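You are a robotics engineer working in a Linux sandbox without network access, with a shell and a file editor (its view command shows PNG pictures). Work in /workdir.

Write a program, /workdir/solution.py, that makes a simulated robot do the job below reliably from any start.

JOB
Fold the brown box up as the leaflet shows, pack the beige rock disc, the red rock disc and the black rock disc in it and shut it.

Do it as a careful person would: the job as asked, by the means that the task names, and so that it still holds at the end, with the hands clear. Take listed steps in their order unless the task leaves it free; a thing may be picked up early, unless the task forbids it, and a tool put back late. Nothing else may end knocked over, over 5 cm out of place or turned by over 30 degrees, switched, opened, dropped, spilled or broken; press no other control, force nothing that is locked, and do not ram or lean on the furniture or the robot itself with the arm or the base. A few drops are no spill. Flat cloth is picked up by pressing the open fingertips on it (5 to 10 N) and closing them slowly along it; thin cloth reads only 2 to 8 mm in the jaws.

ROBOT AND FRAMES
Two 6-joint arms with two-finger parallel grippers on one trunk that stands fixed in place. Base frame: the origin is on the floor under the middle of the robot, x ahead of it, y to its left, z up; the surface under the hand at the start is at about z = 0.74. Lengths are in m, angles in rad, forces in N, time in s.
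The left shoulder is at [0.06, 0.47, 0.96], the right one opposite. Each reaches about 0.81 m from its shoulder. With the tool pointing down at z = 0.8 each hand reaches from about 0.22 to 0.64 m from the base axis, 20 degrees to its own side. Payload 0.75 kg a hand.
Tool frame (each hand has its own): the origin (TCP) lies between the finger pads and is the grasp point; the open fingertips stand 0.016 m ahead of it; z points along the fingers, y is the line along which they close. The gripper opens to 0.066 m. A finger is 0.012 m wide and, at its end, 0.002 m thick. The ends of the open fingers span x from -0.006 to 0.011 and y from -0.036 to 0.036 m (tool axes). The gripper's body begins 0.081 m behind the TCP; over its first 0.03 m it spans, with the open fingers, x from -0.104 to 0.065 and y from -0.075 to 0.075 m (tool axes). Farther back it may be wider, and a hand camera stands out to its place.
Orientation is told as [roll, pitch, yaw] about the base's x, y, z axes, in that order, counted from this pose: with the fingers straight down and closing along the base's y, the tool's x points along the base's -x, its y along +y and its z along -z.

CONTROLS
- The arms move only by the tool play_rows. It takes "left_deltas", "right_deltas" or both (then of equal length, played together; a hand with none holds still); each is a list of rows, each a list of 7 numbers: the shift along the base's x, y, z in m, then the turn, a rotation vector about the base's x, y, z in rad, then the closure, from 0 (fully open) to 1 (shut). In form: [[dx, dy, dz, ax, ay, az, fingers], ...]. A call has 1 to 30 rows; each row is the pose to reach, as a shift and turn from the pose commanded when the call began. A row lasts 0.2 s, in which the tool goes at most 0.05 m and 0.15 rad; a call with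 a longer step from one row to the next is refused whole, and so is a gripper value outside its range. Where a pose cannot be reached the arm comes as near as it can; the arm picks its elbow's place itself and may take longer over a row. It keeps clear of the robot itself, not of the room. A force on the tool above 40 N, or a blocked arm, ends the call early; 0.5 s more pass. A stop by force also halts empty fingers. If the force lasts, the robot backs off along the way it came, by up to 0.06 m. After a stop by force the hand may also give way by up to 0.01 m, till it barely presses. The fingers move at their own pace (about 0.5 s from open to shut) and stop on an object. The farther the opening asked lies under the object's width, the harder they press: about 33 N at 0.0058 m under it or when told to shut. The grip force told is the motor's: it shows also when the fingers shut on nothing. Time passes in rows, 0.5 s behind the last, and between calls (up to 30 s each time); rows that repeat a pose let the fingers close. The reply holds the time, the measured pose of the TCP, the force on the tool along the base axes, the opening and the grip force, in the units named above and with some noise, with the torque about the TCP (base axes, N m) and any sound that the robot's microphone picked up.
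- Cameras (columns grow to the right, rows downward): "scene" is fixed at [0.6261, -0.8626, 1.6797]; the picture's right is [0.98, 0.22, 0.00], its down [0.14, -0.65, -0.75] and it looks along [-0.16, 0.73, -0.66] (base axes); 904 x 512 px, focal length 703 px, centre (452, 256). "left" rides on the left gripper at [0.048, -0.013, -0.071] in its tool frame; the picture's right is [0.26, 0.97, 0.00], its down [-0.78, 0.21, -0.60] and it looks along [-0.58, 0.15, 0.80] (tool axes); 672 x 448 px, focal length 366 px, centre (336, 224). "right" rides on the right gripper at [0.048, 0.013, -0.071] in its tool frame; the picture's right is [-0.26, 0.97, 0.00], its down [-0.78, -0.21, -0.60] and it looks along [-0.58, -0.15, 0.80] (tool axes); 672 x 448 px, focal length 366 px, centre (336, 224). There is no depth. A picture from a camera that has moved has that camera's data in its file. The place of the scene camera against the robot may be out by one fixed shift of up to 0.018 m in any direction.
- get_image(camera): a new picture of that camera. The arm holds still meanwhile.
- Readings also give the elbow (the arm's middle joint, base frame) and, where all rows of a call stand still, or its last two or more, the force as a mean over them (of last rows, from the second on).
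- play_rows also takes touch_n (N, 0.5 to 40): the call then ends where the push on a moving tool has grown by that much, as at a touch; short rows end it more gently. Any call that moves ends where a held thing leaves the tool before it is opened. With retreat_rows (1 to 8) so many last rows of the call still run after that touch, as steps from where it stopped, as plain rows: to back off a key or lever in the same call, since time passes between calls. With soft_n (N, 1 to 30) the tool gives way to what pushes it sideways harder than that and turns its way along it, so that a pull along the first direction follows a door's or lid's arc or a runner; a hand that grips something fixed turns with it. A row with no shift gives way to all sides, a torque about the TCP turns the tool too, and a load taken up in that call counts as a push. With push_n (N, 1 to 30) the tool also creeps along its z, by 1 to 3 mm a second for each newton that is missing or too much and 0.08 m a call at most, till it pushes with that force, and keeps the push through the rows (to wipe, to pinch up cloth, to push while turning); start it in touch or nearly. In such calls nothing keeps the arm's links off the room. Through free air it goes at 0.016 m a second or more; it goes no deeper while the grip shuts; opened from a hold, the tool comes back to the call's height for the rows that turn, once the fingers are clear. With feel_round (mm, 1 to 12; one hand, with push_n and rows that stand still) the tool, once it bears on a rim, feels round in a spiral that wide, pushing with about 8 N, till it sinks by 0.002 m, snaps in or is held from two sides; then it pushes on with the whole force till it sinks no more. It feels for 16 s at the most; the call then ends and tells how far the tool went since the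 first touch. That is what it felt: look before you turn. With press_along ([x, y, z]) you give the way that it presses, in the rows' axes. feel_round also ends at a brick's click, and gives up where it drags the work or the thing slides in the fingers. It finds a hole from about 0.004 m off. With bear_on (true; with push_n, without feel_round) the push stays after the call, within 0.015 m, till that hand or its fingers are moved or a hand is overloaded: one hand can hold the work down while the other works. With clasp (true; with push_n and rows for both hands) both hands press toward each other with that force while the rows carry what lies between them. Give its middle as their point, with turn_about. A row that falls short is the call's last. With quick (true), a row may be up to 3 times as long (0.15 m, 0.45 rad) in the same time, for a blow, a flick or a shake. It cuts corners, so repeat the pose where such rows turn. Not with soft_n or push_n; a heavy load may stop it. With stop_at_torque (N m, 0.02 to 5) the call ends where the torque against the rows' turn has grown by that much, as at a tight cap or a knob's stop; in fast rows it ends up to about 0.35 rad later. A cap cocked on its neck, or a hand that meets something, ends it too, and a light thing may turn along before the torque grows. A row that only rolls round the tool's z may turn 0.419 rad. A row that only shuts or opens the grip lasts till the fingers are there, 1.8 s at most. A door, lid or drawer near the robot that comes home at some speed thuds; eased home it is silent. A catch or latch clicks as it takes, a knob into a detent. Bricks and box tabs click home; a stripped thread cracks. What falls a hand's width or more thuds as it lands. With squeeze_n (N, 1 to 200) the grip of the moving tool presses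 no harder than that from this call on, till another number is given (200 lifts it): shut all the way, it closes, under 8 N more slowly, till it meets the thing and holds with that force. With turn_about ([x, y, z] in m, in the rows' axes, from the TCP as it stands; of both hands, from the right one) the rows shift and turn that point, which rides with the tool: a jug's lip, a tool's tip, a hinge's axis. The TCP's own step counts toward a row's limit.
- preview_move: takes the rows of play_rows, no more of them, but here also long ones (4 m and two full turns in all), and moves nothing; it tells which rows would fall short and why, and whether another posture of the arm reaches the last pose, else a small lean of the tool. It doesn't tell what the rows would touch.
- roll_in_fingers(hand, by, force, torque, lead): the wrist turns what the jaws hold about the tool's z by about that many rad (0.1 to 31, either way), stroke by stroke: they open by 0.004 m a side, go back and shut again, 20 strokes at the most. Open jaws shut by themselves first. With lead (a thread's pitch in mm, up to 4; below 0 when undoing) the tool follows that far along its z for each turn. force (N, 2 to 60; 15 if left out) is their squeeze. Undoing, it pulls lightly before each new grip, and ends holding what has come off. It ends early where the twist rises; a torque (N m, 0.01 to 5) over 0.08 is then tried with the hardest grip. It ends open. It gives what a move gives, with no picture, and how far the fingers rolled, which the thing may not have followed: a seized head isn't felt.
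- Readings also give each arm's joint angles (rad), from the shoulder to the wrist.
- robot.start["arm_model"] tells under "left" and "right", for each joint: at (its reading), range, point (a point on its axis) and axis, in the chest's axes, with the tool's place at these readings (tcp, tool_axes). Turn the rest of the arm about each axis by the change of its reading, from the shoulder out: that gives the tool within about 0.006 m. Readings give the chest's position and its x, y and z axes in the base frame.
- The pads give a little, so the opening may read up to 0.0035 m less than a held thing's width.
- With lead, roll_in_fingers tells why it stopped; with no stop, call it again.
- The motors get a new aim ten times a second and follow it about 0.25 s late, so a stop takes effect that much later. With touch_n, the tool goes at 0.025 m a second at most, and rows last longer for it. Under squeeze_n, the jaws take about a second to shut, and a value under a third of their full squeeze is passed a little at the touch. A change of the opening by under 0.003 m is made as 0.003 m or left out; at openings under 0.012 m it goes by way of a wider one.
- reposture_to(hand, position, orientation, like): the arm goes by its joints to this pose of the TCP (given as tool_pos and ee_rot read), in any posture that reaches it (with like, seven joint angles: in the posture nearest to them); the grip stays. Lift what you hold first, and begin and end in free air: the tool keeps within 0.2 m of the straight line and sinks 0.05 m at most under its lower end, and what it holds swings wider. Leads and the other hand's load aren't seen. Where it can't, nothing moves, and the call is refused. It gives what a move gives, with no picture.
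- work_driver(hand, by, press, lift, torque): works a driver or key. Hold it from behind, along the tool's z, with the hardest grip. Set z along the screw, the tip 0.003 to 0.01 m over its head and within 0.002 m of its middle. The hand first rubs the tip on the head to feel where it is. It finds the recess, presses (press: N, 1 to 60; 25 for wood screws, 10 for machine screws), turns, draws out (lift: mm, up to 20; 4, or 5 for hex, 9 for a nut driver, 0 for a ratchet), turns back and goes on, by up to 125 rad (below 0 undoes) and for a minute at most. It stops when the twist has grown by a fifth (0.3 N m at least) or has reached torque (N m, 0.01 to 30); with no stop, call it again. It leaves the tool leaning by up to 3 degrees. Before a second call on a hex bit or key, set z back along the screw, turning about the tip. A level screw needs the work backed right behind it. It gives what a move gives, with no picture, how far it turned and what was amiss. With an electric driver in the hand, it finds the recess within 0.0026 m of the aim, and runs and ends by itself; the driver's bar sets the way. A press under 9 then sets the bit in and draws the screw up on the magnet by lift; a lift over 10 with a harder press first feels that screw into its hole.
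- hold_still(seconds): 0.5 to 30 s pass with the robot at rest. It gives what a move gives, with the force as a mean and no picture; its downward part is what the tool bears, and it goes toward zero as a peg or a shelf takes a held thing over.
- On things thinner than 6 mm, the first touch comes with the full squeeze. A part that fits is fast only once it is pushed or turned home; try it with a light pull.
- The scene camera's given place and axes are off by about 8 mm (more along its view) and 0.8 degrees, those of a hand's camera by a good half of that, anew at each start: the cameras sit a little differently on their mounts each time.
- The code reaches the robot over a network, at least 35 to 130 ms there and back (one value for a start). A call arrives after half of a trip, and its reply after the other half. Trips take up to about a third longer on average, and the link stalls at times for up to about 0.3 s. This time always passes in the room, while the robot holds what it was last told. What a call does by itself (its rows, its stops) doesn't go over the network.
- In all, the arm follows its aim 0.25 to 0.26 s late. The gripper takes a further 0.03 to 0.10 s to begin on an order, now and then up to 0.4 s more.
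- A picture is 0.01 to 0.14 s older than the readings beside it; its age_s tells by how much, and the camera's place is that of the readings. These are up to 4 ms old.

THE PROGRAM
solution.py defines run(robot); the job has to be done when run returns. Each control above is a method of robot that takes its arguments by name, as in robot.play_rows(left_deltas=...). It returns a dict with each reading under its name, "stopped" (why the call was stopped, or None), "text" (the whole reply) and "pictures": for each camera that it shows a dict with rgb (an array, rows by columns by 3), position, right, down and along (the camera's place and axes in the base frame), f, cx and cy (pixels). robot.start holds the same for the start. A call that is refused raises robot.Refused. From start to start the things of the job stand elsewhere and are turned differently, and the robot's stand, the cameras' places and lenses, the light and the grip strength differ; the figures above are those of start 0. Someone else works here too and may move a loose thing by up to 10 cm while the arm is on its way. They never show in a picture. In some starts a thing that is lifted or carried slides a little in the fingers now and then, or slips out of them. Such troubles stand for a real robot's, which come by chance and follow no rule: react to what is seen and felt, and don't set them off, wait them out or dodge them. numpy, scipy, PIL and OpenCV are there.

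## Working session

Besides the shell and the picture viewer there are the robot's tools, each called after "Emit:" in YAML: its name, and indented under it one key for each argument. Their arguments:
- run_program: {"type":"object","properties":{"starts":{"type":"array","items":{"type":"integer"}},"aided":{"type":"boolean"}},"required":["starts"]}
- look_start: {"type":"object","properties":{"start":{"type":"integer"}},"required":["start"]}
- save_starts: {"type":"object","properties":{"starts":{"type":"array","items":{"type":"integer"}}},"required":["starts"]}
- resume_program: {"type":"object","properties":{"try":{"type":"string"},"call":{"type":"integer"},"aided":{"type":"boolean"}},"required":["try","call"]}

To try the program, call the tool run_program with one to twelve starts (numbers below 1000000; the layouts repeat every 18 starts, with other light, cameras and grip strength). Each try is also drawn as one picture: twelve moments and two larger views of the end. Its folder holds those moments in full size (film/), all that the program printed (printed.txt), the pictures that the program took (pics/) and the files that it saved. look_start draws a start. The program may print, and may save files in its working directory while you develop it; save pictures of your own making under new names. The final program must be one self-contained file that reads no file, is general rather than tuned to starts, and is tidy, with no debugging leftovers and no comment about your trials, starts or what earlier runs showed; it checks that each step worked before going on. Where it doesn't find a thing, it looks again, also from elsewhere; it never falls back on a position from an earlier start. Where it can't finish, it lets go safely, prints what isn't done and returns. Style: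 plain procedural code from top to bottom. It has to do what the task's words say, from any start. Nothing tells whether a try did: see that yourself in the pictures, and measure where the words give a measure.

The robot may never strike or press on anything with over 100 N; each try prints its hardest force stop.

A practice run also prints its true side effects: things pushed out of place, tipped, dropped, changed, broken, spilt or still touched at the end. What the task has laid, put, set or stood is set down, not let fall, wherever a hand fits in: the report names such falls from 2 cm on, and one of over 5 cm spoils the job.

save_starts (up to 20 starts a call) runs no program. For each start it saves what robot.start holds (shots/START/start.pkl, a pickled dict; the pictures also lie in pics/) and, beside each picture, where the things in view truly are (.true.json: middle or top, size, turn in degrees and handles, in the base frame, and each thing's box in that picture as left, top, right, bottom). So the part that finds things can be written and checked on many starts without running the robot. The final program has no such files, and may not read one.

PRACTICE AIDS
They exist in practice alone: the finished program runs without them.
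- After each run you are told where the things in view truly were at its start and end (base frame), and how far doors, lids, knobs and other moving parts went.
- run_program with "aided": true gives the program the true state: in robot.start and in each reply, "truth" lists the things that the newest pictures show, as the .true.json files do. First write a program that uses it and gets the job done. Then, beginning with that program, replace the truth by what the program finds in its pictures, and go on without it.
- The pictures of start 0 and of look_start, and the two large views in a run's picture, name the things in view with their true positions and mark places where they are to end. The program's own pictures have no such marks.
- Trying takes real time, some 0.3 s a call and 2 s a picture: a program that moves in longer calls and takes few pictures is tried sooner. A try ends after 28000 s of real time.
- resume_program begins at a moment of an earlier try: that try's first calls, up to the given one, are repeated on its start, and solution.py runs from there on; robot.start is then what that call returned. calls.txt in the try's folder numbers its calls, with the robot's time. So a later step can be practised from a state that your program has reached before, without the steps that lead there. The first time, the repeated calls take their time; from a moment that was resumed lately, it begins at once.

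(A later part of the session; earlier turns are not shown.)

```bash
cd /workdir; cat src/6_fold.py
```

```text
# ---------------------------------------------------------------- holding and shifting the box

def astride(point, outward, tilt, finger, s, psi):
    """Pose with a fingertip on a point and the jaws closing in the upright plane along outward.

    The hand leans inward by tilt and sideways by psi; s tells which finger is the outer one.
    """
    outward = np.array(outward, float)
    across = outward * cos(tilt) + UP * sin(tilt)
    return at(point, turn(across, np.radians(psi)) @ axes(outward * sin(tilt) - UP * cos(tilt), s * across), s * finger)


def at_side(side, out, y, z, tilt, finger, s, psi):
    """The same across a side wall's hinge, so far outside it."""
    return astride([-SIDE[side] * (96.5 + out), y, z], [-SIDE[side], 0, 0], tilt, finger, s, psi)


def either_way(leans):
    return [(s, psi) for s in (1, -1) for psi in leans]


def swung(pose, y, angle):
    """A pose turned about the line along X that lies on the table at y."""
    Q, point = turn(box_axes()[:, 0], np.radians(angle)), from_box([0, y, 0])
    return point + Q @ (pose[0] - point), Q @ pose[1]


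def riding(pose, place):
    """The poses of a hand that takes the box along to another place."""
    n = int(np.linalg.norm((place - S['place']) * [1, 1, 0.15]) / 0.008) + 2
    stops = [S['place'] + (place - S['place']) * k for k in np.linspace(0, 1, n)]
    return [(from_box(to_box(pose[0]), stop), box_axes(stop) @ box_axes().T @ pose[1]) for stop in stops]


def hold(hand, point, leans, width, force):
    """Holds the card down on the table with both fingertips, leaning by the first (azimuth, tilt) that leaves room."""
    def pose(s, k, up=0):
        return at([*point, CARD + up], axes(lean(*leans[k]), s * heading(leans[k][0] + 90)))

    way = choose(hand, either_way(range(len(leans))), lambda s, k: [pose(s, k), pose(s, k, 50)], lambda s, k: 0.2 * k)
    travel(hand, pose(*way, 12), width, 75)
    trim(hand)
    press(hand, pose(*way), force)


def carry(place):
    """Takes a standing side wall with the left hand and slides the box to a place; the hand keeps hold."""
    def pose(side, s, psi, r=21):
        angle = S['folds'][side]
        return at_side(side, r * cos(angle), 0, HALF + 1 + r * sin(angle), angle - 90, 0, s, psi)

    way = choose('left', [(side, *way) for side in HANDS if S['folds'][side] > 50 for way in either_way(range(-30, 31, 10))],
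                 lambda *way: [pose(*way, 60)] + riding(pose(*way), place)[::2],
                 lambda side, s, psi: 0.02 * abs(psi) + (side == 'right') + 0.2 * max(15 - clearance([pose(side, s, psi)]), 0))
    travel('left', pose(*way, 60), 30, max(box_height() + 35, 90))
    move('left', pose(*way))
    if not 0.8 < grip('left', 30) < 9:
        raise Trouble('the side wall is not in the jaws')
    path = riding(pose(*way), place)
    drive({'left': path + path[-1:]})
    S['place'] = place


def drag(place):
    """Slides the flat blank to a place, with the left hand's fingertips pressed on its base. That cannot turn it."""
    def pose(azimuth, tilt, s, up=0):
        return at([0, 30, CARD + up], axes(lean(azimuth, tilt), s * heading(azimuth + 90)))

    way = choose('left', [(azimuth, tilt, s) for azimuth in range(0, 360, 45) for tilt in (0, 20) for s in (1, -1)],
                 lambda *way: [pose(*way, 50)] + riding(pose(*way), place)[::3], lambda azimuth, tilt, s: 0.02 * tilt)
    travel('left', pose(*way, 12), OPEN)
    trim('left')
    press('left', pose(*way), 14)
    path, push = riding(pose(*way), place), 14 * (0.4 * unit(to_box(from_box([0, 0, 0], place))) - UP)
    drive({'left': [row(stop, None, push) for stop in path + path[-1:]] + [row(path[-1], None, 10)] * 2})
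    S['place'] = place


def holding(hand):
    return tip(hand)[2] < 20


def settle(work):
    """Brings the box to where the arms can do a piece of work."""
    for _ in range(3):
        place = work_place(work)
        if np.allclose(place, S['place']):
            return
        park('right')
        if has_handle():
            carry(place)
            lift('left', 70, 30)
        else:
            drag(place)
            lift('left', 70)
        look()


def pin_corner():
    """Sees to it that the right hand holds the flat blank where the left can raise its left side."""
    if not holding('right') or spare('first side', S['place'])[0] < 0:
        settle('first side')
    if not holding('right'):
        hold('right', (100, -75), [(140, 30), (120, 30), (100, 35), (140, 20), (120, 20), (105, 45)], 44, 14)


def pin_blank():
    """Sees to it that the right hand holds the blank where the left can work on it."""
    if not holding('right') or spare('ears', S['place'])[0] < 0:
        settle('ears')
    if not holding('right'):
        park('left')
        hold('right', (15, -125), [(115, 48)], 50, 12)


# ---------------------------------------------------------------- side walls and ears

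SIDE_HEIGHT = 43.3
# At the left, near the shoulder, the joints' friction adds much to the reading that the force stop goes by.
BITE_PUSH = {'left': (18, 18, 16), 'right': (19, 24, 24)}


def side_edge(angle):
    """The outer corner of a side wall's edge: how far outside its hinge, and how high over the base."""
    return np.array([SIDE_HEIGHT * cos(angle) + HALF * sin(angle), SIDE_HEIGHT * sin(angle) - HALF * cos(angle) - HALF])


def biting(side, tilt, width, s, psi, up=0):
    """Pose with the inner fingertip on the base, so placed that the open jaws span the side wall's edge."""
    inside = min(61 - side_edge(S['folds'][side])[0], 47)
    return at_side(side, -inside - 1, 0, CARD + 3 * abs(sin(psi)) + up, tilt, -width / 2 - 1 - (tilt > 0), s, psi)


def bite_stroke(start, inside):
    """Wall angle, lean and opening along a bite. The edge clings to the outer pad; a steep wall is then pushed over."""
    stroke, height = [], max(side_edge(start)[1], 0)
    for angle in np.arange(start, 140, 0.5):
        edge = side_edge(angle) + [inside, 0]
        tilt = np.degrees(np.arctan2(edge[1], edge[0]) - np.arcsin(min(1, height / np.linalg.norm(edge))))
        if start > 36:
            tilt = np.clip(tilt, 37 * (angle - start) / (105 - start), 37)
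        if tilt > 37:
            break
        width = edge @ [cos(tilt), sin(tilt)] if angle < 90 + tilt else (
            (inside * sin(angle) + HALF * cos(angle) + HALF) / sin(angle - tilt))
        stroke.append((angle, tilt, width))
    keys = stroke[:1]
    for key in stroke[1:-1]:
        if key[1] - keys[-1][1] > min(2.6, 0.8 + 0.4 * len(keys)) or keys[-1][2] - key[2] > 1.5:
            keys.append(key)
    return keys + stroke[-1:]


def bite_side(side):
    """With one fingertip standing on the base, the other pad takes the wall's edge and rocks it further up.

    At a flat wall both fingertips rub as the jaws close, so they close harder then, and the arm pushes inward as well.
    """
    start = S['folds'][side]
    flat, steep, reach = start < 6, start > 36, side_edge(start)[0]
    pushes = np.array(BITE_PUSH[side]) - 1.5 * min(S['tries'], 3) * (side == 'left')
    first, load, span = -3 if flat else 1, pushes[0] - 3 * flat, min(61, 47 + reach)

    def rocked(tilt, width, jaws, force, inward=0):
        return row(biting(side, tilt, min(width, OPEN), s, psi), min(jaws, OPEN), np.array([SIDE[side] * inward, 0, -force]),
                   -s * width / 2)

    s, psi = choose('left', either_way(range(-25, 26, 5)), lambda *way: [biting(side, t, 60, *way) for t in (-3, 12, 24, 37)],
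                    lambda s, psi: 0.03 * abs(psi))
    travel('left', biting(side, first, OPEN, s, psi, 10 + side_edge(start)[1]), OPEN, 70)
    trim('left')
    press('left', biting(side, first, OPEN, s, psi), load, -s * OPEN / 2)
    jaws = span - (15 if flat else 8)
    drive({'left': [rocked(first, span, jaws, load)] * 6}, 13 if flat else 5)
    stroke = bite_stroke(start, span - reach + np.clip(opening('left') - span + (1.5 if flat else 0.7), -5, 4))
    keys = [(tilt, width, min(jaws, width - 4) if flat else width - (1.5 if steep else 6),
             np.interp(tilt, [0, 20, 37], pushes), flat * np.interp(tilt, [8, 20], [4, 0])) for _, tilt, width in stroke]
    drive({'left': [rocked(*key) for key in keys[:1] + keys + keys[-1:] * 2]}, 11 if steep else None)
    rest, slack = 0.58 * (stroke[-1][0] - 12), np.clip(opening('left') - stroke[-1][2], -6, 3) + 2
    back = [(tilt, width + slack) for angle, tilt, width in stroke[::-1] if angle > rest - 4][::2]
    drive({'left': [rocked(*keys[-1][:3], 7)] * 2 + [rocked(tilt, width, width, 7) for tilt, width in back]
           + [rocked(back[-1][0], width, width, 4) for width in back[-1][1] + np.array([4, 8, 12])]})
    lift('left', 60)
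    look({side: rest})


def stand_side(side, pin):
    for _ in range(10):
        if S['folds'][side] > 58:
            return
        pin()
        bite_side(side)
    raise Trouble(f'the {side} side does not come up')


def crease_side(side, force):
    """The outer finger takes the standing wall over to the inside and presses it down there for a while."""
    def pose(angle, s, psi, out=0, up=0):
        r = np.interp(angle, [75, 136], [28, 34])
        return at_side(side, r * cos(angle) + HALF * sin(angle) + out, 0,
                       HALF + r * sin(angle) - HALF * cos(angle) + 3 * abs(sin(psi)) + up, 0, OPEN / 2, s, psi)

    start = min(S['folds'][side], 88)
    s, psi = choose('left', either_way(range(-25, 26, 5)),
                    lambda *way: [pose(start, *way, 14, 30), pose(start, *way, 14), pose(151, *way)], lambda s, psi: 0.03 * abs(psi))
    travel('left', pose(start, s, psi, 14, 10), OPEN)
    trim('left')
    drive({'left': [pose(start, s, psi, out) for out in (13, 7)] + [pose(a, s, psi) for a, in blend([[start], [136]], 5.5)]
           + [row(pose(136 + 15 * k, s, psi), None, force * k, s * OPEN / 2) for k in (0.25, 0.5, 0.75, 1, 1)]})
    wait(10)
    drive({'left': [pose(a, s, psi) for a in np.linspace(151, 100, 7)] + [pose(100, s, psi, 12, up) for up in (5, 25, 50)]})
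    look({side: 90, side + ' front ear': -20, side + ' back ear': -20})


def roll_ear(side, end):
    """Takes an ear by its faces and rolls it in as far as the finger between it and the wall allows."""
    name, sx, sy = f'{side} {end} ear', -SIDE[side], 1 if end == 'back' else -1
    start, wall = S['folds'][name], S['folds'][side]

    def pose(angle, s, slant, up=0):
        R, t = folded({side: np.interp(angle, [0, 40], [wall, 87]), name: angle})[name]
        Q = folded({side: 88, name: angle})[name][0]
        return at(R @ [sx * 120.5, sy * 89.3, 0] + t + UP * up, axes(Q @ [-sx * cos(slant), sy * sin(slant), 0], s * Q[:, 2]))

    way = choose('left', either_way((-10, 0, 10, 20)),
                 lambda *way: [pose(start, *way, 40)] + [pose(a, *way) for a in np.linspace(start, 158, 7)],
                 lambda s, slant: 0.017 * abs(slant))
    travel('left', pose(start, *way, 35), 36)
    trim('left')
    move('left', pose(start, *way))
    if 0.8 < grip('left', 16) < 9:
        drive({'left': [pose(a, *way) for a, in blend([[start], [158], [158]], 8)]})
        wait(2)
        drive({'left': [pose(a, *way) for a, in blend([[158], [84]], 8)]})
        start = 82
    lift('left', 60, 24)
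    look({name: start})


def tuck_ear(side, end, goal):
    """With one finger outside the wall, the other draws the rolled ear on, nearly flat against the wall."""
    name, sy = f'{side} {end} ear', 1 if end == 'back' else -1

    def jaws(y, inner, outer, s, psi, z=19):
        return row(at_side(side, inner, sy * (58.3 + y), z, 0, (inner - outer) / 2, s, psi), outer - inner)

    keys = [(16 + 48 * cos(S['folds'][name] - 6) / sin(S['folds'][name] - 6), -35, 15), (2, -35, 14), (-10, -35, 11),
            (-20, -31, 5), (-30, -23, 2), (-35, 42 * sin(goal) / cos(goal) - HALF, HALF)]
    back = [(-35, -18, 2), (-35, -26, 3), (-35, -34, 4), (-36, -42, 5), (-38, -49, 6), (-40, -55, 8)]
    way = choose('left', either_way(range(-15, 16, 5)),
                 lambda *way: [jaws(*keys[k], *way, z) for k in (0, 1, -1) for z in (19, 60)], lambda s, psi: 0.03 * abs(psi))
    travel('left', jaws(*keys[0], *way, 55)[:2], 50, 70)
    trim('left')
    drive({'left': [jaws(*keys[0], *way, z) for z in (42, 30)] + [jaws(*key, *way) for key in blend(keys + keys[-1:] * 5, 7)]
           + [jaws(*key, *way) for key in back] + [jaws(*back[-1], *way, z) for z in (19, 30, 45, 60, 80)]})
    look({name: 88})


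def fold_sides():
    look({side: S['folds'][side] for side in HANDS})
    stand_side('left', pin_corner)
    park('right')
    stand_side('right', pin_blank)
    for side in HANDS:
        for force in (15, 19, 23):
            if S['folds'][side] < 87:
                pin_blank()
                crease_side(side, force)
        if S['folds'][side] < 84:
            raise Trouble(f'the {side} side does not stay up')


def fold_ears():
    for end in ('back', 'front'):
        for side in HANDS:
            name, goal = f'{side} {end} ear', 168 if end == 'back' else 164
            for _ in range(5):
                if S['folds'][name] < 84:
                    pin_blank()
                if S['folds'][name] < 60:
                    roll_ear(side, end)
                elif S['folds'][name] < 84:
                    tuck_ear(side, end, goal)
                    goal = min(goal + 3, 172)
            if S['folds'][name] < 80:
                raise Trouble(f'the {name} does not stay in')
    lift('right')


# ---------------------------------------------------------------- the front wall

def front_jaws(y, z, tilt, width, force=0, x=22):
    """Row for the right hand across the front wall, told by its lower, outer fingertip."""
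    return row(astride([x, y, z], [0, 1, 0], tilt, -width / 2, 1, 27), width, force)


def front_stroke(keys, squeeze=None):
    drive({'right': [front_jaws(*key) for key in blend([(*key, 0)[:5] for key in keys + keys[-1:]], [4, 4, 2.5, 6, 6])]}, squeeze)


def raise_front():
    """The left hand tips the box up for one finger of the right to get under its front, which that then lifts."""
    carry(work_place('front'))
    look(free=False)
    grasp = S['aim']['left']
    tipping = [shifted(swung(grasp, 252, -5 * k), UP * 0.004 * k) for k in (0, 0.25, 0.5, 0.75, 1)]
    drive({'left': tipping + tipping[-1:]})
    travel('right', front_jaws(-180, 16, 50, 60)[:2], 60)
    trim('right')
    front_stroke([(-180, 16, 50, 60), (-165, 12, 50, 60), (-145, 9, 50, 60)], 20)
    drive({'left': tipping[::-1] + tipping[:1]})
    lift('left', 70, 30)
    look()
    hold_floor()
    front_stroke([(-146, 7, 50, 60), (-143, 14, 50, 56), (-135, 28, 50, 45), (-125, 41, 48, 35), (-113, 53, 45, 26),
                  (-99, 63, 42, 26), (-84, 70, 40, 26), (-70, 73, 38, 26), (-90, 66, 42, 26), (-112, 52, 45, 26),
                  (-135, 36, 45, 26), (-150, 25, 45, 26), (-172, 38, 45, 26), (-190, 30, 45, 26)])
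    look({'front': 30, 'top': 0, 'inner': 0}, False)
    if S['folds']['front'] < 20:
        raise Trouble('the front did not come up')


def hold_floor():
    hold('left', (-10, 24), [(-80, 25)], 34, 14)


def roll_front():
    """From under the raised front, one finger rolls the inner wall over it, while the other stands the front up."""
    front_stroke([(-190, 30, 45, 26), (-170, 20, 45, 0), (-140, 18, 47, 0), (-127, 30, 47, 0), (-130, 33.5, 46, 20),
                  (-143, 21, 45, 55), (-133, 23, 45, 62), (-117, 26, 45, 64), (-100, 26, 45, 64), (-86, 23, 45, 64),
                  (-75, 20, 43, 62), (-66.5, 12, 44, 59), (-62.8, 11, 38, 53), (-62.8, 11, 25, 45), (-62.8, 11, 14.5, 36),
                  (-62.8, 11, 6.5, 26)], 12)
    wait(5)
    front_stroke([(-62.8, 11, 6.5, 26), (-67, 12, 2, 38, 3)], 200)


def click_front():
    """Presses the inner wall against the front, and draws it down until its tabs click into their slots."""
    front_stroke([(-67, 12, 2, 38, 3), (-67, 4, 0, 38, 10), (-62.5, 4, 0, 29, 6), (-62.5, 4, 0, 14, 4), (-62.5, 4, 0, 8, 4)])
    wait(1)
    if not 6 < opening('right') < 13:
        raise Trouble('the inner wall did not come down')
    for _ in range(4):
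        front_stroke([(-62.5, 4, 0, 8), (-64.5, 5, 0, 15), (-64.5, 18, 0, 15, -3), (-62, 14, 0, 8), (-62, 9, 0, 8, 12)], 12)
        if S['clicks'] >= 2:
            front_stroke([(-62, 9, 0, 8), (-75, 9, 0, 33), (-75, 9, 0, 33), (-75, 60, 0, 33)], 200)
            return
    raise Trouble('the tabs did not click')


def fold_front():
    if S['clicks'] < 2:
        if S['folds']['front'] < 20:
            raise_front()
        else:
            settle('front')
            hold_floor()
            travel('right', front_jaws(*((-190, 30, 45, 26) if S['folds']['inner'] < 85 else (-80, 62, 2, 56)))[:2], 56)
            trim('right')
        if S['folds']['inner'] < 85:
            roll_front()
        else:
            front_stroke([(-80, 62, 2, 56), (-80, 14, 2, 56), (-67, 12, 2, 38, 3)])
        click_front()
        park('left')
    S['folds'].update(dict.fromkeys(['left', 'right', 'left front ear', 'right front ear', 'front', 'top', 'inner'], 90))
    S['loose'] = []
    look(free=False)
    travel('right', front_jaws(-57, 58, 0, 0)[:2], 0, 60)
    trim('right')
    press('right', front_jaws(-57, 46, 0, 0)[:2], 15)
    lift('right', 20)


# ---------------------------------------------------------------- back wall, lid wings and flap

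def on_wing(side, s, slant, back, lid, wing, up=0):
    name, sx = side + ' wing', -SIDE[side]
    z = np.array([-sx * sin(slant), -cos(slant), 0])
    return on_panel(name, {'back': back, 'lid': lid, name: wing}, np.array([sx * 109, 183, 0]) - z * up, z, [0, 0, s])


def roll_wing(side, s, slant, back, lid, start, goal):
    """Rolls a wing that is in the left hand's jaws, and lets it go."""
    rest = 0.55 * (goal - 11)
    drive({'left': [on_wing(side, s, slant, back, lid, a) for a, in blend([[start], [goal], [goal]], 7)]})
    wait(3)
    drive({'left': [on_wing(side, s, slant, back, lid, a) for a, in blend([[goal], [rest], [rest]], 8)]})
    drive({'left': [row(on_wing(side, s, slant, back, lid, rest, up), 24) for up in (0, 0, 0, 10, 25, 45, 70, 90)]})
    look({side + ' wing': rest, 'back': back - 2, 'lid': lid - 8})


def take_front():
    travel('right', front_jaws(-72, 58, 0, 28)[:2], 28, 60)
    trim('right')
    move('right', front_jaws(-72, 12, 0, 28)[:2])
    if not 6 < grip('right', 25) < 12:
        raise Trouble('the front wall is not in the jaws')


def raise_lid():
    """Tips the box forward to get at the left wing, and by it folds the back wall and the lid; then rolls the wing."""
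    bends = [(45, 0), (91, 0), (40, 65), (45, 30)]
    s, = choose('left', [(1,), (-1,)], lambda s: [swung(on_wing('left', s, 25, 0, 0, 0, up), -62.8, 45) for up in (45, 0)]
                + [on_wing('left', s, 25, *key) for key in blend([(*b, 0) for b in bends] + [(45, 30, 135), (45, 30, 65)], 10)])
    grasp, flat = tool('right'), on_wing('left', s, 25, 0, 0, 0)
    drive({'right': [swung(grasp, -62.8, a) for a, in blend([[0], [45], [45]], 4)]})
    travel('left', swung(on_wing('left', s, 25, 0, 0, 0, 45), -62.8, 45), 46, 250)
    trim('left')
    move('left', swung(flat, -62.8, 45))
    caught = 0.8 < grip('left', 25) < 9
    tilts = [a for a, in blend([[45], [0], [0]], 3)]
    lowering = {'right': [swung(grasp, -62.8, a) for a in tilts] + [row(grasp, None, force) for force in (5, 10)]}
    if not caught:
        drive({'left': [row(swung(on_wing('left', s, 25, 0, 0, 0, up), -62.8, 45), 46) for up in (0, 0, 0, 20, 45)]})
        drive(lowering)
        raise Trouble('the left wing is not in the jaws')
    drive({**lowering, 'left': [swung(on_wing('left', s, 25, 45 - a, 0, 0), -62.8, a) for a in tilts]})
    for a, b, seconds in zip(bends, bends[1:], (4, 3, 0.5)):
        drive({'left': [on_wing('left', s, 25, *key, 0) for key in blend([a, b, b], 5)]})
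        wait(seconds)
    roll_wing('left', s, 25, *bends[-1], 0, 135)


def take_wing(side):
    slant, goal = (25, 135) if side == 'left' else (10, 120)
    folds = S['folds']['back'], S['folds']['lid']
    start = S['folds'][side + ' wing']
    s, = choose('left', [(1,), (-1,)], lambda s: [on_wing(side, s, slant, *folds, *key)
                                                  for key in blend([(start, 50), (start, 0), (goal, 0), (65, 0), (65, 90)], 15)])
    travel('left', on_wing(side, s, slant, *folds, start, 45), 40, 185)
    trim('left')
    move('left', on_wing(side, s, slant, *folds, start))
    if not 0.8 < grip('left', 25) < 9:
        raise Trouble(f'the {side} wing is not in the jaws')
    roll_wing(side, s, slant, *folds, start, goal)


def tuck_wing(side, goal):
    """With one finger behind the lid, the other draws the rolled wing on, nearly flat against the lid."""
    name, sx = side + ' wing', -SIDE[side]

    def jaws(x, inner, outer, s, psi, up=0):
        return row(on_panel('lid', S['folds'], [sx * (92.6 + x), 182 + up, (inner + outer) / 2],
                            [sx * sin(psi), -cos(psi), 0], [0, 0, s]), inner - outer)

    keys = [(20 + 34 * cos(S['folds'][name] - 5), 22, -14), (4, 25, -11), (-6, 25, -6), (-15, 22, -3), (-23, 15, -HALF),
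            (-26, HALF - 31 * sin(goal) / cos(goal), -HALF)]
    back = [(-25, 12, -2), (-26, 20, -3), (-28, 30, -5), (-30, 42, -10)]
    way = choose('left', either_way(range(-10, 11, 5)),
                 lambda *way: [jaws(*key, *way, up) for key in (keys[0], keys[-1], back[-1]) for up in (0, 85)],
                 lambda s, psi: 0.03 * abs(psi))
    travel('left', jaws(*keys[0], *way, 40)[:2], 36, 185)
    trim('left')
    drive({'left': [jaws(*keys[0], *way, up) for up in (25, 10)] + [jaws(*key, *way) for key in blend(keys + keys[-1:] * 8, 5)]
           + [jaws(*key, *way) for key in back] + [jaws(*back[-1], *way, up) for up in (0, 15, 35, 60, 85)]})
    look({name: 90})


def fold_wing(side):
    name, goal = side + ' wing', 168
    for _ in range(5):
        if S['folds'][name] < 45:
            take_wing(side)
        elif S['folds'][name] < 84:
            tuck_wing(side, goal)
            goal = 171
    if S['folds'][name] < 82:
        raise Trouble(f'the {name} does not stay in')


def roll_flap(goal):
    """Rolls the flap only so far that it will still spring against the front wall, which keeps the lid shut."""
    start = S['folds']['back'], S['folds']['lid'], S['folds']['flap']

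    def pose(s, back, lid, flap, r=18):
        return on_panel('flap', {'back': back, 'lid': lid, 'flap': flap}, [-10, 218 + r, 0], [sin(15), -cos(15), 0], [0, 0, s])

    end = 24, 20, 0.55 * (goal - 14)
    keys = blend([start, (8, 3, 60), (8, 3, goal), (8, 3, goal), end, end], 5.5)
    s, = choose('left', [(1,), (-1,)], lambda s: [pose(s, *start, 63)] + [pose(s, *key) for key in keys] + [pose(s, *end, 68)])
    travel('left', pose(s, *start, 63), 40, 200)
    trim('left')
    move('left', pose(s, *start))
    if not 0.8 < grip('left', 25) < 9:
        raise Trouble('the flap is not in the jaws')
    drive({'left': [pose(s, *key) for key in keys] + [row(pose(s, *end, r), 26) for r in (18, 18, 18, 28, 43, 68)]})
    look({'back': 18, 'lid': 22, 'flap': end[2]})


def fold_back():
    if S['folds']['left wing'] < 84:
        settle('front')
        take_front()
        if S['folds']['back'] + S['folds']['lid'] < 25:
            raise_lid()
        else:
            drive({'right': [row(S['aim']['right'], None, force) for force in (5, 10)]})
        fold_wing('left')
        lift('right', 70, 30)
        look()


def fold_lid():
    settle('lid')
    park('left')
    hold('right', (30, 4), [(112, 31)], 64, 20)
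    fold_wing('right')
    for goal in (130, 135, 140):
        if S['folds']['flap'] < 52:
            roll_flap(goal)
    if S['folds']['flap'] < 52:
        raise Trouble('the flap does not stay bent')
    lift('right')
    park('left')
```

```bash
cd /workdir; cat src/7_pack.py; cat dev/build.py; cat dev/quiet.py; cat dev/x1.py; cat dev/x4a.py
```

```text
# ---------------------------------------------------------------- packing and shutting

DISCS = ('beige', 'red', 'black')
SEATS = np.array([(-48, 22), (48, 22), (0, 12), (-55, -12), (55, -12), (0, -15)])


def on_disc(foot, azimuth, tilt, s, up=0):
    """Pose in which the jaws take a disc low down by its rim, or so many mm above that."""
    R = axes(lean(azimuth, tilt), s * heading(azimuth + 90))
    return foot + (UP * (3 + 4 * sin(tilt) + up) + heading(azimuth) * 6 * sin(tilt) / cos(tilt)) * 1e-3 - R @ TIP, R


def in_box(foot):
    return (abs(to_box(foot)[:2]) < [96, 61]).all()


def find_disc(colour):
    """Looks for a disc with the scene camera, then from above the box and the table; notes all the discs that show."""
    for point in (None, from_box([0, 0, 0]), [0.5, -0.1, TABLE], [0.35, -0.1, TABLE], [0.55, 0.1, TABLE]):
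        if point is not None:
            overlook('right', np.array(point), 0.3)
        pic = picture('scene' if point is None else 'right')
        feet = {name: foot for name in DISCS if (foot := spot_disc(pic, name)) is not None}
        S['discs'].update(feet)
        if colour in feet:
            return


def pack_disc(colour):
    """Takes a disc from where it was seen and sets it down in the box. If that fails, its place is no longer known."""
    def taking(tilt, s, azimuth, veer, up=0):
        return on_disc(foot, outward + veer, tilt, s, up)

    def laying(tilt, s, azimuth, veer, up=0):
        return on_disc(from_box([*seat, CARD]), np.degrees(S['place'][2]) + azimuth, tilt, s, up)

    def to_others(points, enough):
        return min([enough] + [np.linalg.norm(points - other, axis=-1).min() for other in S['discs'].values()])

    def cost(tilt, s, azimuth, veer):
        fingers = foot + np.outer([0.035, -0.035], heading(outward + veer + 90))
        return 0.02 * tilt + 0.005 * abs(azimuth - 90) + 0.01 * abs(veer) - 100 * to_others(fingers, 0.032)

    def held():
        return 36 < opening('right') < 45

    foot = S['discs'].pop(colour)
    outward = np.degrees(np.arctan2(foot[1] + JOINT_POINTS[1, 1], foot[0] - JOINT_POINTS[1, 0]))
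    seat = max(SEATS, key=lambda seat: to_others(from_box([*seat, CARD]), 0.046))
    way = choose('right', product(range(15, 51, 5), (1, -1), (90, 100, 110), range(-60, 61, 20)),
                 lambda *way: [taking(*way), taking(*way, 70), laying(*way, 70), laying(*way)], cost)
    travel('right', taking(*way, 45), 64, 85)
    seen = spot_disc(picture('right'), colour)
    if seen is None or np.linalg.norm(seen - foot) > 0.025:
        return park('right')
    foot = seen
    move('right', taking(*way, 25))
    move('right', taking(*way), 10)
    grip('right', 28)
    if held():
        drive({'right': route('right', laying(*way, 55), 80)})
        learn('right', 0.5 * joint_error('right'))
    if held():
        look(free=False)
        move('right', laying(*way, 55))
        move('right', laying(*way, -1), 7)
    if held():
        S['discs'][colour] = from_box([*seat, CARD])
    lift('right', max(75 - tip('right')[2], 0), min(opening('right') + 9, OPEN))
    if colour not in S['discs']:
        park('right')


def pack():
    for colour in DISCS:
        for _ in range(6):
            find_disc(colour)
            if colour not in S['discs']:
                raise Trouble(f'the {colour} disc is not to be seen')
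            if in_box(S['discs'][colour]):
                break
            pack_disc(colour)
        else:
            raise Trouble(f'the {colour} disc cannot be packed')


def on_lid(s, back, lid, tilt, short, off=0):
    """Pose with the fingertips on the outside of the lid, so many mm short of its front edge."""
    R, t = folded({'back': back, 'lid': lid})['lid']
    point = R @ [-15, 218 - short, -HALF - off] + t + np.array([0, cos(tilt), sin(tilt)]) * np.clip((180 - back - lid) / 5, 0, 4)
    return at(point, axes(lean(90, tilt), [s, 0, 0]))


def reach_lid(keys):
    """Brings the left hand behind the lid and takes that along the keys; returns which way round the hand is."""
    s, = choose('left', [(1,), (-1,)], lambda s: [on_lid(s, *key) for key in keys[::2]],
                lambda s: 0.5 * (box_axes()[:, 1] @ on_lid(s, *keys[-1])[1][:, 0] > 0))
    travel('left', shifted(on_lid(s, *keys[0]), box_axes() @ [0, 0.04, 0.02]), 50, 150)
    move('left', on_lid(s, *keys[0]))
    drive({'left': [on_lid(s, *key) for key in keys]})
    return s


def tuck_flap(back, lid):
    """The left hand draws the lid over; the right holds the box, then turns the flap in so that it passes the rim."""
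    def at_rim(s, y, z, tilt=20):
        return at([40, y, z], axes(lean(90, tilt), [s, 0, 0]))

    r, = choose('right', [(1,), (-1,)], lambda s: [at_rim(s, -55, z, 35) for z in (47, 77)],
                lambda s: 0.5 * (at_rim(s, -55, 47, 35)[1][2, 0] > 0))
    travel('right', at_rim(r, -55, 59, 35), 50, 80)
    trim('right')
    press('right', at_rim(r, -55, 47, 35), 10)
    bent = min(lid + 12, 56)
    s = reach_lid(blend([(back, lid, -40, 30, 12), (min(back + 15, 80), bent, -40, 30, 3), (80, bent - 2, -30, 27, 0),
                         (90, bent, -22, 22, 0), (90, max(bent, 43), -22, 20, 0), (90, 56, -25, 22, 0), (90, 56, -25, 22, 0)], 3))
    drive({'right': [S['aim']['right']] * 2 + [at_rim(r, *key) for key in ((-60, 53, 34), (-72, 57, 33), (-84, 60, 30))]})
    drive({'left': [row(on_lid(s, 90, *key), None, 1) for key in blend([(56, -25, 22), (61, -35, 24), (61, -35, 24)], 2)],
           'right': [at_rim(r, -84, 60, tilt) for tilt in (28, 26, 24, 22, 20)]})
    learn('right', 0.5 * joint_error('right'))
    way_in = blend([(-84, 60), (-66, 57), (-52, 53), (-52, 53)], 3)
    for high, deep in ((61, -52), (57, -49), (53, -46)):
        drive({'right': [row(at_rim(r, *key), None, np.array([0, 4, 0])) for key in way_in + [(deep, 53)] * 4],
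               'left': [row(on_lid(s, 90, high, -35, 24), None, 1)]})
        drive({'left': [row(on_lid(s, 90, a, -35, 26), None, np.array([0, -1.5, -3])) for a, in blend([[high], [77], [77]], 2)]})
        if tool('left')[0][2] < S['aim']['left'][0][2] + 0.007:
            break
        way_in = [(deep, 53)] * 3
    else:
        raise Trouble('the flap does not pass the rim')
    drive({'right': [at_rim(r, *key) for key in ((-57, 54), (-65, 56), (-80, 62), (-100, 85))]})
    return s


def shut():
    settle('lid')
    park('left')
    back, lid = S['folds']['back'], S['folds']['lid']
    s = tuck_flap(back, lid) if back + lid < 150 else reach_lid(blend([(back, lid, -35, 26, 12), (90, 77, -35, 26, 0)], 3))
    drive({'left': [row(on_lid(s, 90, a, -35, 26), None, 5) for a in (79, 81, 83, 85, 87, 90, 90, 90)]})
    lift('left')
    for hand in HANDS:
        park(hand)
    wait(5)
    S['folds'].update(LID_STAGES[-1])
    look(others=LID_STAGES)
    park('left')
    if S['folds']['back'] + S['folds']['lid'] < 171:
        raise Trouble('the lid did not stay shut')


# ---------------------------------------------------------------- the job

def find_blank():
    """Looks for the flat blank with the scene camera, then with the left hand's: there first, then over the table.

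    Its outline is nearly the same both ways round; its front is the end that lies toward the robot.
    """
    yaws = range(-134, 46, 2)
    for S['place'] in search_box(picture('scene'), yaws)[1], *np.array([(0.35, 0.15, 0), (0.5, 0.3, 0), (0.45, -0.05, 0)]):
        overlook('left', from_box([0, 40, 0]), 0.4)
        fit, S['place'] = search_box(picture('left'), yaws)
        if fit > 0.45:
            return
    raise Trouble('the blank is not to be seen')


def survey():
    """Finds the flat blank, and uses it as a pattern to calibrate the arms and cameras."""
    find_blank()
    pics, chance = [], np.random.default_rng(S['tries'])
    for hand in HANDS:
        views = 0
        for _ in range(2000):
            pose = vantage(hand, from_box([0, chance.uniform(0, 100), 0]), chance.uniform(0.2, 0.32),
                           chance.uniform(-1.2, 1.2) + 0.55 - 0.35 * SIDE[hand], chance.uniform(-0.6, 0.6), chance.uniform(-0.4, 0.7))
            ends = pose[0] - np.outer([0, 0.15], pose[1][:, 2])
            if pose[0][2] < TABLE + 0.08 or ends[:, 0].min() < 0.27 or to_box(ends)[:, 1].max() > 150:
                continue
            if min(min(room(hand, p) for p in between(S['aim'][hand], pose, 0.03)), room(hand, pose)) < 1:
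                continue
            move(hand, pose, 35)
            learn(hand, 0.35 * joint_error(hand))
            pics.append(picture(hand))
            views += 1
            if views == 7:
                break
        park(hand)
    pics.append(picture('scene'))
    calibrate(pics)
    for hand in HANDS:
        S['aim'][hand] = forward(hand, inverse(hand, S['aim'][hand])[0] + S['calibration'][hand][:6])[:2]
        S['bent'][hand] = inverse(hand, S['aim'][hand])[0]
    map_table(pics[-1])


def succeeds(title, action, *arguments):
    try:
        action(*arguments)
        return True
    except (Trouble, S['robot'].Refused) as trouble:
        print(f'Trouble while {title}: {trouble}')
        return False


def let_go(hand):
    take_stock(hand)
    gripping = S['reading'][hand + '_finger_force'] > 2
    drive({hand: [row(S['aim'][hand], min(opening(hand) + 16 * gripping, OPEN))] * 3}, 200)


def back_out(hand, ahead):
    take_stock(hand)
    pose = S['aim'][hand]
    if pose[0][2] < TABLE + 0.2:
        move(hand, shifted(pose, [ahead, 0, ahead] - 0.06 * pose[1][:, 2]))
    park(hand)


def withdraw():
    """Lets go of everything and takes both hands up and away."""
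    wait(0.5)
    for hand in HANDS:
        succeeds('letting go', let_go, hand)
    for hand in HANDS:
        for ahead in (0, 0.02, 0.04):
            if succeeds('backing out', back_out, hand, ahead):
                break


def begin(robot):
    S.clear()
    S.update(robot=robot, reading=robot.start, clicks=0, tries=0, green={}, folds=dict.fromkeys(HINGES, 0.), adrift=set(),
             place=np.array([0.35, 0.1, 0]), top=np.zeros(MAP_SIZE, np.uint8), things=np.zeros(MAP_SIZE, np.uint8), discs={},
             calibration={'left': np.zeros(12), 'right': np.zeros(12), 'scene': np.zeros(6)}, aim={}, bent={}, command={},
             width=dict.fromkeys(HANDS, OPEN), bias=dict.fromkeys(HANDS, np.zeros(6)), sense=dict.fromkeys(HANDS, np.zeros(6)))
    lose_commands()
    for hand in HANDS:
        take_stock(hand)
    for hand in HANDS:
        park(hand)


# The steps, each with the hinges that it may move and the states in which it may leave them if it is broken off.
SIDE_HINGES = [name for name in HINGES if name in HANDS or 'ear' in name]
LID_HINGES = ['back', 'lid', 'flap', 'left wing', 'right wing']
FRONT_STAGES = [{'front': a, 'top': b, 'inner': c} for a, b, c in ((30, 0, 0), (52, 35, 65), (89, 70, 107))]
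BACK_STAGES = [{'back': a, 'lid': b} for a, b in ((20, 0), (45, 0), (43, 25))]
LID_STAGES = [{'back': a, 'lid': b, 'flap': c} for a, b, c in ((45, 30, 62), (55, 50, 62), (85, 68, 62), (88, 91, 87))]
STEPS = (('finding the blank', survey, [], []),
         ('folding the sides', fold_sides, SIDE_HINGES, []),
         ('folding the ears', fold_ears, SIDE_HINGES, []),
         ('folding the front wall', fold_front, SIDE_HINGES + ['front'], FRONT_STAGES),
         ('folding the back wall', fold_back, LID_HINGES, BACK_STAGES),
         ('folding the wings and the flap', fold_lid, LID_HINGES, []),
         ('packing the discs', pack, LID_HINGES, []),
         ('shutting the box', shut, LID_HINGES, LID_STAGES))


def take_up(step, loose, stages):
    S['loose'] = loose
    if loose:
        look(free=S['tries'] > 0, others=stages if S['tries'] else [])
    step()


def run(robot):
    begin(robot)
    for index, (title, *step) in enumerate(STEPS):
        for S['tries'] in range(6):
            if succeeds(title, take_up, *step):
                break
            withdraw()
        else:
            print('Not done: ' + ', '.join(undone[0] for undone in STEPS[index:]))
            return
    print('The box is folded, packed and shut.')
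import glob,sys
src=''.join(open(f).read() for f in sorted(glob.glob('/workdir/src/[0-9]_*.py')))
open('/workdir/dev/sol.py','w').write(src)
if len(sys.argv)>1:
    tail='' if sys.argv[1]=='final' else '\n\n'+open('/workdir/dev/tail.py').read()+'\n'+'\n'.join(sys.argv[2:])+'\n'
    open('/workdir/solution.py','w').write(src.rstrip('\n')+'\n'+tail)
import builtins
_log=open('log.txt','w')
def print(*a,**k):
    k.pop('file',None); k.pop('flush',None)
    builtins.print(*a,**k,file=_log,flush=True); t=' '.join(map(str,a))
    if t.startswith(('Trouble','TROUBLE','END','Not done','The box')): builtins.print(D['n'],t[:150])
_drive=drive
def drive(paths,squeeze=None):
    _drive(paths,squeeze)
    who=traceback.extract_stack()[-2].name
    if D.get('verbose') and who in D['verbose']:
        for h in paths: note(h,'%s ff %.1f'%(who,S['reading'][h+'_finger_force']))
        if who in D.get('snap',()):
            for c in D.get('cams',('left',)): picture(c)
D['resume']=('114_start110',77)
def job():
    def d(paths,squeeze=None):
        who=traceback.extract_stack()[-2].name
        path=paths['left']
        parts=[path[k:k+1] for k in range(len(path))] if who=='bite_side' and len(path)>12 else [path]
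        for part in parts:
            try: _drive({'left':part},squeeze)
            finally:
                q=inverse('left',S['command']['left'])[0]; a=joints('left')
                note('left','%s n=%d ff %.1f'%(who,len(part),S['reading']['left_finger_force'])); print('            tau',(q-a+sag('left',a))*STIFFNESS,'sense',S['sense']['left'],'bias',S['bias']['left']*1e3, 'q',a)
    globals()['drive']=d
    bite_side('left')
D['job']=job
```

```bash
cd /workdir; cat dev/t98.py; cat dev/tail.py; ls runs | tail -12; tail -30 runs/114_start115/log.txt
```

```text
from lk import *
def clearance(pose):
    card, body = carried(EDGES[:, 0], EDGES[:, 1:4], folded(S['folds'])), BALLS[BALLS[:, 2] > 0.05]
    return (np.linalg.norm(to_box(on_hand(pose, body))[:, None] - card, axis=2) - body[:, 3:] * 1e3).min()
def pose(side, s, psi, r=21,y=0):
    angle = S['folds'][side]
    return at_side(side, r * cos(angle), y, HALF + 1 + r * sin(angle), angle - 90, 0, s, psi)
for run,n in (('109_start32',312),('105_start18',335),('105_start18',343)):
    st=pickle.load(open(f'/workdir/runs/{run}/states.pkl','rb')); S.clear(); S.update(st[n]); print(run,S['place']*[1e3,1e3,57.3])
    place=np.array([0.315,0.095,np.radians(-26)])
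    for side in HANDS:
      for s in (1,-1):
        for psi in range(-30,31,10):
            P=[pose(side,s,psi,60)]+riding(pose(side,s,psi),place)[::2]
            print(side,s,psi,'room %.2f'%min(room('left',p) for p in P),np.min([reserves('left',p) for p in P],0),'clear',np.array([clearance(pose(side,s,psi,r)) for r in (21,60,100,140)]), 'q6 %.1f'%inverse('left',P[0])[0][5])
    break
# ================= development tail =================
import pickle, copy, time, traceback, os
np.set_printoptions(precision=1, suppress=True, linewidth=230)
D = dict(n=0, looks=[], states={}, truth={}, shots=[], use_truth=False, resume=None, job=None, stop_after=None, first=0, depth=0, keep=True)
TRUE_NAMES = {'left side': 'left', 'right side': 'right', 'front wall': 'front', 'wall top': 'top', 'inner wall': 'inner',
              'back wall': 'back', 'lid flap': 'flap', 'left lid wing': 'left wing', 'right lid wing': 'right wing'}
_call, _look, _run = call, look, run


def call(name, **arguments):
    D['n'] += 1
    try:
        reply = _call(name, **arguments)
    except S['robot'].Refused:
        D['n'] -= 1
        raise
    if name == 'get_image':
        for t in reply.get('truth') or []:
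            D['truth'][t['name'] if t['name'] != 'rock disc' else 'disc %d' % len(D['truth'])] = t
        c = arguments['camera']; shot = reply['pictures'][c]
        D['shots'].append(dict({k: v for k, v in shot.items() if k != 'rgb'}, name=c, joints=None if c == 'scene' else joints(c),
                               png=cv2.imencode('.png', shot['rgb'])[1]))
    else:
        extra = [l for l in reply['text'].split('\n') if not l.startswith(('t:', 'left_', 'right_', 'chest', 'left joints', 'right joints', 'stops so far', 'stopped in'))]
        if reply['stopped'] or extra:
            print('      >>', D['n'], name, reply['stopped'], extra)
    return reply


def true_state():
    T = D['truth']
    folds = {TRUE_NAMES.get(k[10:], k[10:]): t['now'] for k, t in T.items() if 'now' in t and k.startswith('brown box ')}
    pairs = [(p, T[n].get('pivot', T[n]['centre'])[:2]) for n, p in (('brown box', (0, 0)), ('brown box right side', (.0965, 0)), ('brown box left side', (-.0965, 0)),
             ('brown box front wall', (0, -.0615)), ('brown box back wall', (0, .0615))) if n in T]
    if len(pairs) < 3:
        return None, folds
    A, B = (np.array(v) for v in zip(*pairs)); a, b = A - A.mean(0), B - B.mean(0)
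    y = np.arctan2((a[:, 0] * b[:, 1] - a[:, 1] * b[:, 0]).sum(), (a * b).sum())
    return np.r_[B.mean(0) - turn(UP, y)[:2, :2] @ A.mean(0), y], folds


def snapshot():
    return copy.deepcopy({k: ({a: b for a, b in v.items() if a not in ('pictures', 'truth')} if k == 'reading' else v) for k, v in S.items() if k != 'robot'})


def look(expected={}, *a, **k):
    before = snapshot(); D['truth'], D['shots'] = {}, []; t = time.process_time(); trouble = None
    try:
        _look(expected, *a, **k)
    except Trouble as e:
        trouble = e
    for c in ('scene', 'left') if D['use_truth'] else ():
        if not any(s['name'] == c for s in D['shots']):
            picture(c)
    place, folds = true_state()
    if D['keep']:
        D['looks'].append(dict(n=D['n'], by=sys_name(), state=before, expected=dict(expected), shots=D['shots'], place=place, folds=folds,
                               discs=[t['centre'] for k, t in D['truth'].items() if k.startswith('disc ') and 'tray' not in k]))
    old = D.setdefault('folds', {}); shown = {n: '%.0f' % v + ('(%+.0f)' % (S['folds'][n] - v) if abs(S['folds'][n] - v) > 2.5 else '') for n, v in folds.items()
                                              if abs(v - old.get(n, 0)) > 1.5 or (abs(S['folds'][n] - v) > 8 and not D['use_truth'])}
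    old.update({n: folds[n] for n in shown})
    k3 = np.array([1e3, 1e3, 57.3])
    print('    %d look' % D['n'], 'moved', (S['place'] if place is None or not D['use_truth'] else place) * k3 - before['place'] * k3,
          *(() if place is None or D['use_truth'] else ('err', (S['place'] - place) * k3)),
          ', '.join(n + ' ' + v for n, v in shown.items()) if folds else {n: round(S['folds'][n]) for n in expected}, 'cpu %.1f' % (time.process_time() - t), *[f for f in [D.pop('fits', [1])] if min(f) < 0.9])
    if D['use_truth']:
        S['folds'].update(folds)
        S['place'] = S['place'] if place is None else place
    elif trouble:
        raise trouble


def sys_name():
    return traceback.extract_stack()[-3].name


def traced(f):
    def g(*a, **k):
        if f.__name__ not in ('drive',):
            D['states'][D['n']] = D['states'].get(D['n']) or snapshot()
        print('%d t=%.0f %s%s' % (D['n'], S['reading'].get('t', 0), f.__name__, tuple(np.round(x * [1, 1, 57.3 if f.__name__ in ('carry', 'drag') else 1], 3).tolist() if isinstance(x, np.ndarray) else x for x in a if not callable(x))), flush=True)
        return f(*a, **k)
    return g


for _n in D.get('traced', 'overlook drag hold carry bite_side crease_side roll_ear tuck_ear raise_front roll_front click_front take_front raise_lid take_wing tuck_wing roll_flap pack_disc withdraw'.split()):
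    globals()[_n] = traced(globals()[_n])
STEPS = tuple((t, traced(f), *x) for t, f, *x in STEPS)


def note(hand, tag=''):
    w = opening(hand)
    print('      .', D['n'], tag, hand, tip(hand, w / 2), tip(hand, -w / 2), 'w %.1f' % w, 'F', np.array(S['reading'][hand + '_ft_force']) @ box_axes(),
          'err', (tool(hand)[0] - S['aim'][hand][0]) @ box_axes() * 1e3)


_grip, _press, _begin, _calibrate = grip, press, begin, calibrate


def grip(hand, force):
    w = _grip(hand, force); print('      grip %s %.1f' % (hand, w), (tool(hand)[0] - S['aim'][hand][0]) @ box_axes() * 1e3); return w


def calibrate(pics):
    D['looks'].append(dict(n=D['n'], by='calibrate', state=snapshot(), shots=D['shots']))
    _calibrate(pics); place, _ = true_state()
    print('calibrated', {h: np.degrees(S['calibration'][h][:6]) for h in HANDS}, S['place'] * [1e3, 1e3, 57.3], '' if place is None else (S['place'] - place) * [1e3, 1e3, 57.3])


_spot, _measure = spot_disc, measure


def spot_disc(pic, colour):
    foot = _spot(pic, colour); T = [np.array(t['centre']) for k, t in D['truth'].items() if k.startswith('disc ') and 'tray' not in k and 'leaflet' not in k]
    print('      spot', colour, pic['name'], None if foot is None else (foot * 1e3, to_box(foot), min(((foot - t)[:2] * 1e3 for t in T[::-1]), key=np.linalg.norm, default=None)))
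    return foot


def measure(*a):
    out = _measure(*a); D.setdefault('fits', []).append(round(float(out[0]), 2)); return out


def begin(robot):
    if not D['resume']:
        return _begin(robot)
    folder, D['n'] = D['resume']
    S.update(pickle.load(open('/workdir/runs/%s/states.pkl' % folder, 'rb'))[D['n']], robot=robot)


def run(robot):
    global STEPS
    STEPS = STEPS[D['first']:D['stop_after']]
    try:
        if D['job']:
            begin(robot); D['job']()
        else:
            _run(robot)
    except Trouble as e:
        print('TROUBLE', e)
    except Exception:
        traceback.print_exc(file=__import__('sys').stdout)
    D['states'][D['n']] = snapshot()
    print('END calls', D['n'], 't', S['reading'].get('t'))
    pickle.dump(D['states'], open('states.pkl', 'wb')); pickle.dump(D['looks'], open('looks.pkl', 'wb'))
109_start109
109_start141
109_start32
110_start32
111_start141
112_start32
113_start32
114_start110
114_start113
114_start115
114_start117
115_start110
310 t=677 carry([0.315, 0.095, -26.002],)
Trouble while folding the wings and the flap: a pose is out of the left arm's reach
310 t=677 withdraw()
    316 look moved [ 0.3  0.2 -0.1] err [ 0.2 -0.8 -0.2] left back ear 87(-3) cpu 0.4
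316 t=682 fold_lid()
317 t=682 carry([0.315, 0.095, -26.002],)
Trouble while folding the wings and the flap: a pose is out of the left arm's reach
317 t=682 withdraw()
    322 look moved [-0.1 -0.1 -0. ] err [ 0.1 -0.9 -0.3]  cpu 0.5
322 t=687 fold_lid()
323 t=687 carry([0.315, 0.095, -26.002],)
Trouble while folding the wings and the flap: a pose is out of the left arm's reach
323 t=687 withdraw()
    328 look moved [0.1 0.1 0. ] err [ 0.2 -0.8 -0.2]  cpu 0.4
328 t=692 fold_lid()
329 t=692 carry([0.315, 0.095, -26.002],)
Trouble while folding the wings and the flap: a pose is out of the left arm's reach
329 t=692 withdraw()
    334 look moved [ 0. -0.  0.] err [ 0.2 -0.8 -0.2]  cpu 0.4
334 t=696 fold_lid()
335 t=696 carry([0.315, 0.095, -26.002],)
Trouble while folding the wings and the flap: a pose is out of the left arm's reach
335 t=696 withdraw()
    340 look moved [-0.  0.  0.] err [ 0.2 -0.7 -0.2]  cpu 0.4
340 t=701 fold_lid()
341 t=701 carry([0.315, 0.095, -26.002],)
Trouble while folding the wings and the flap: a pose is out of the left arm's reach
341 t=701 withdraw()
Not done: folding the wings and the flap, packing the discs, shutting the box
END calls 344 t 705.2
```

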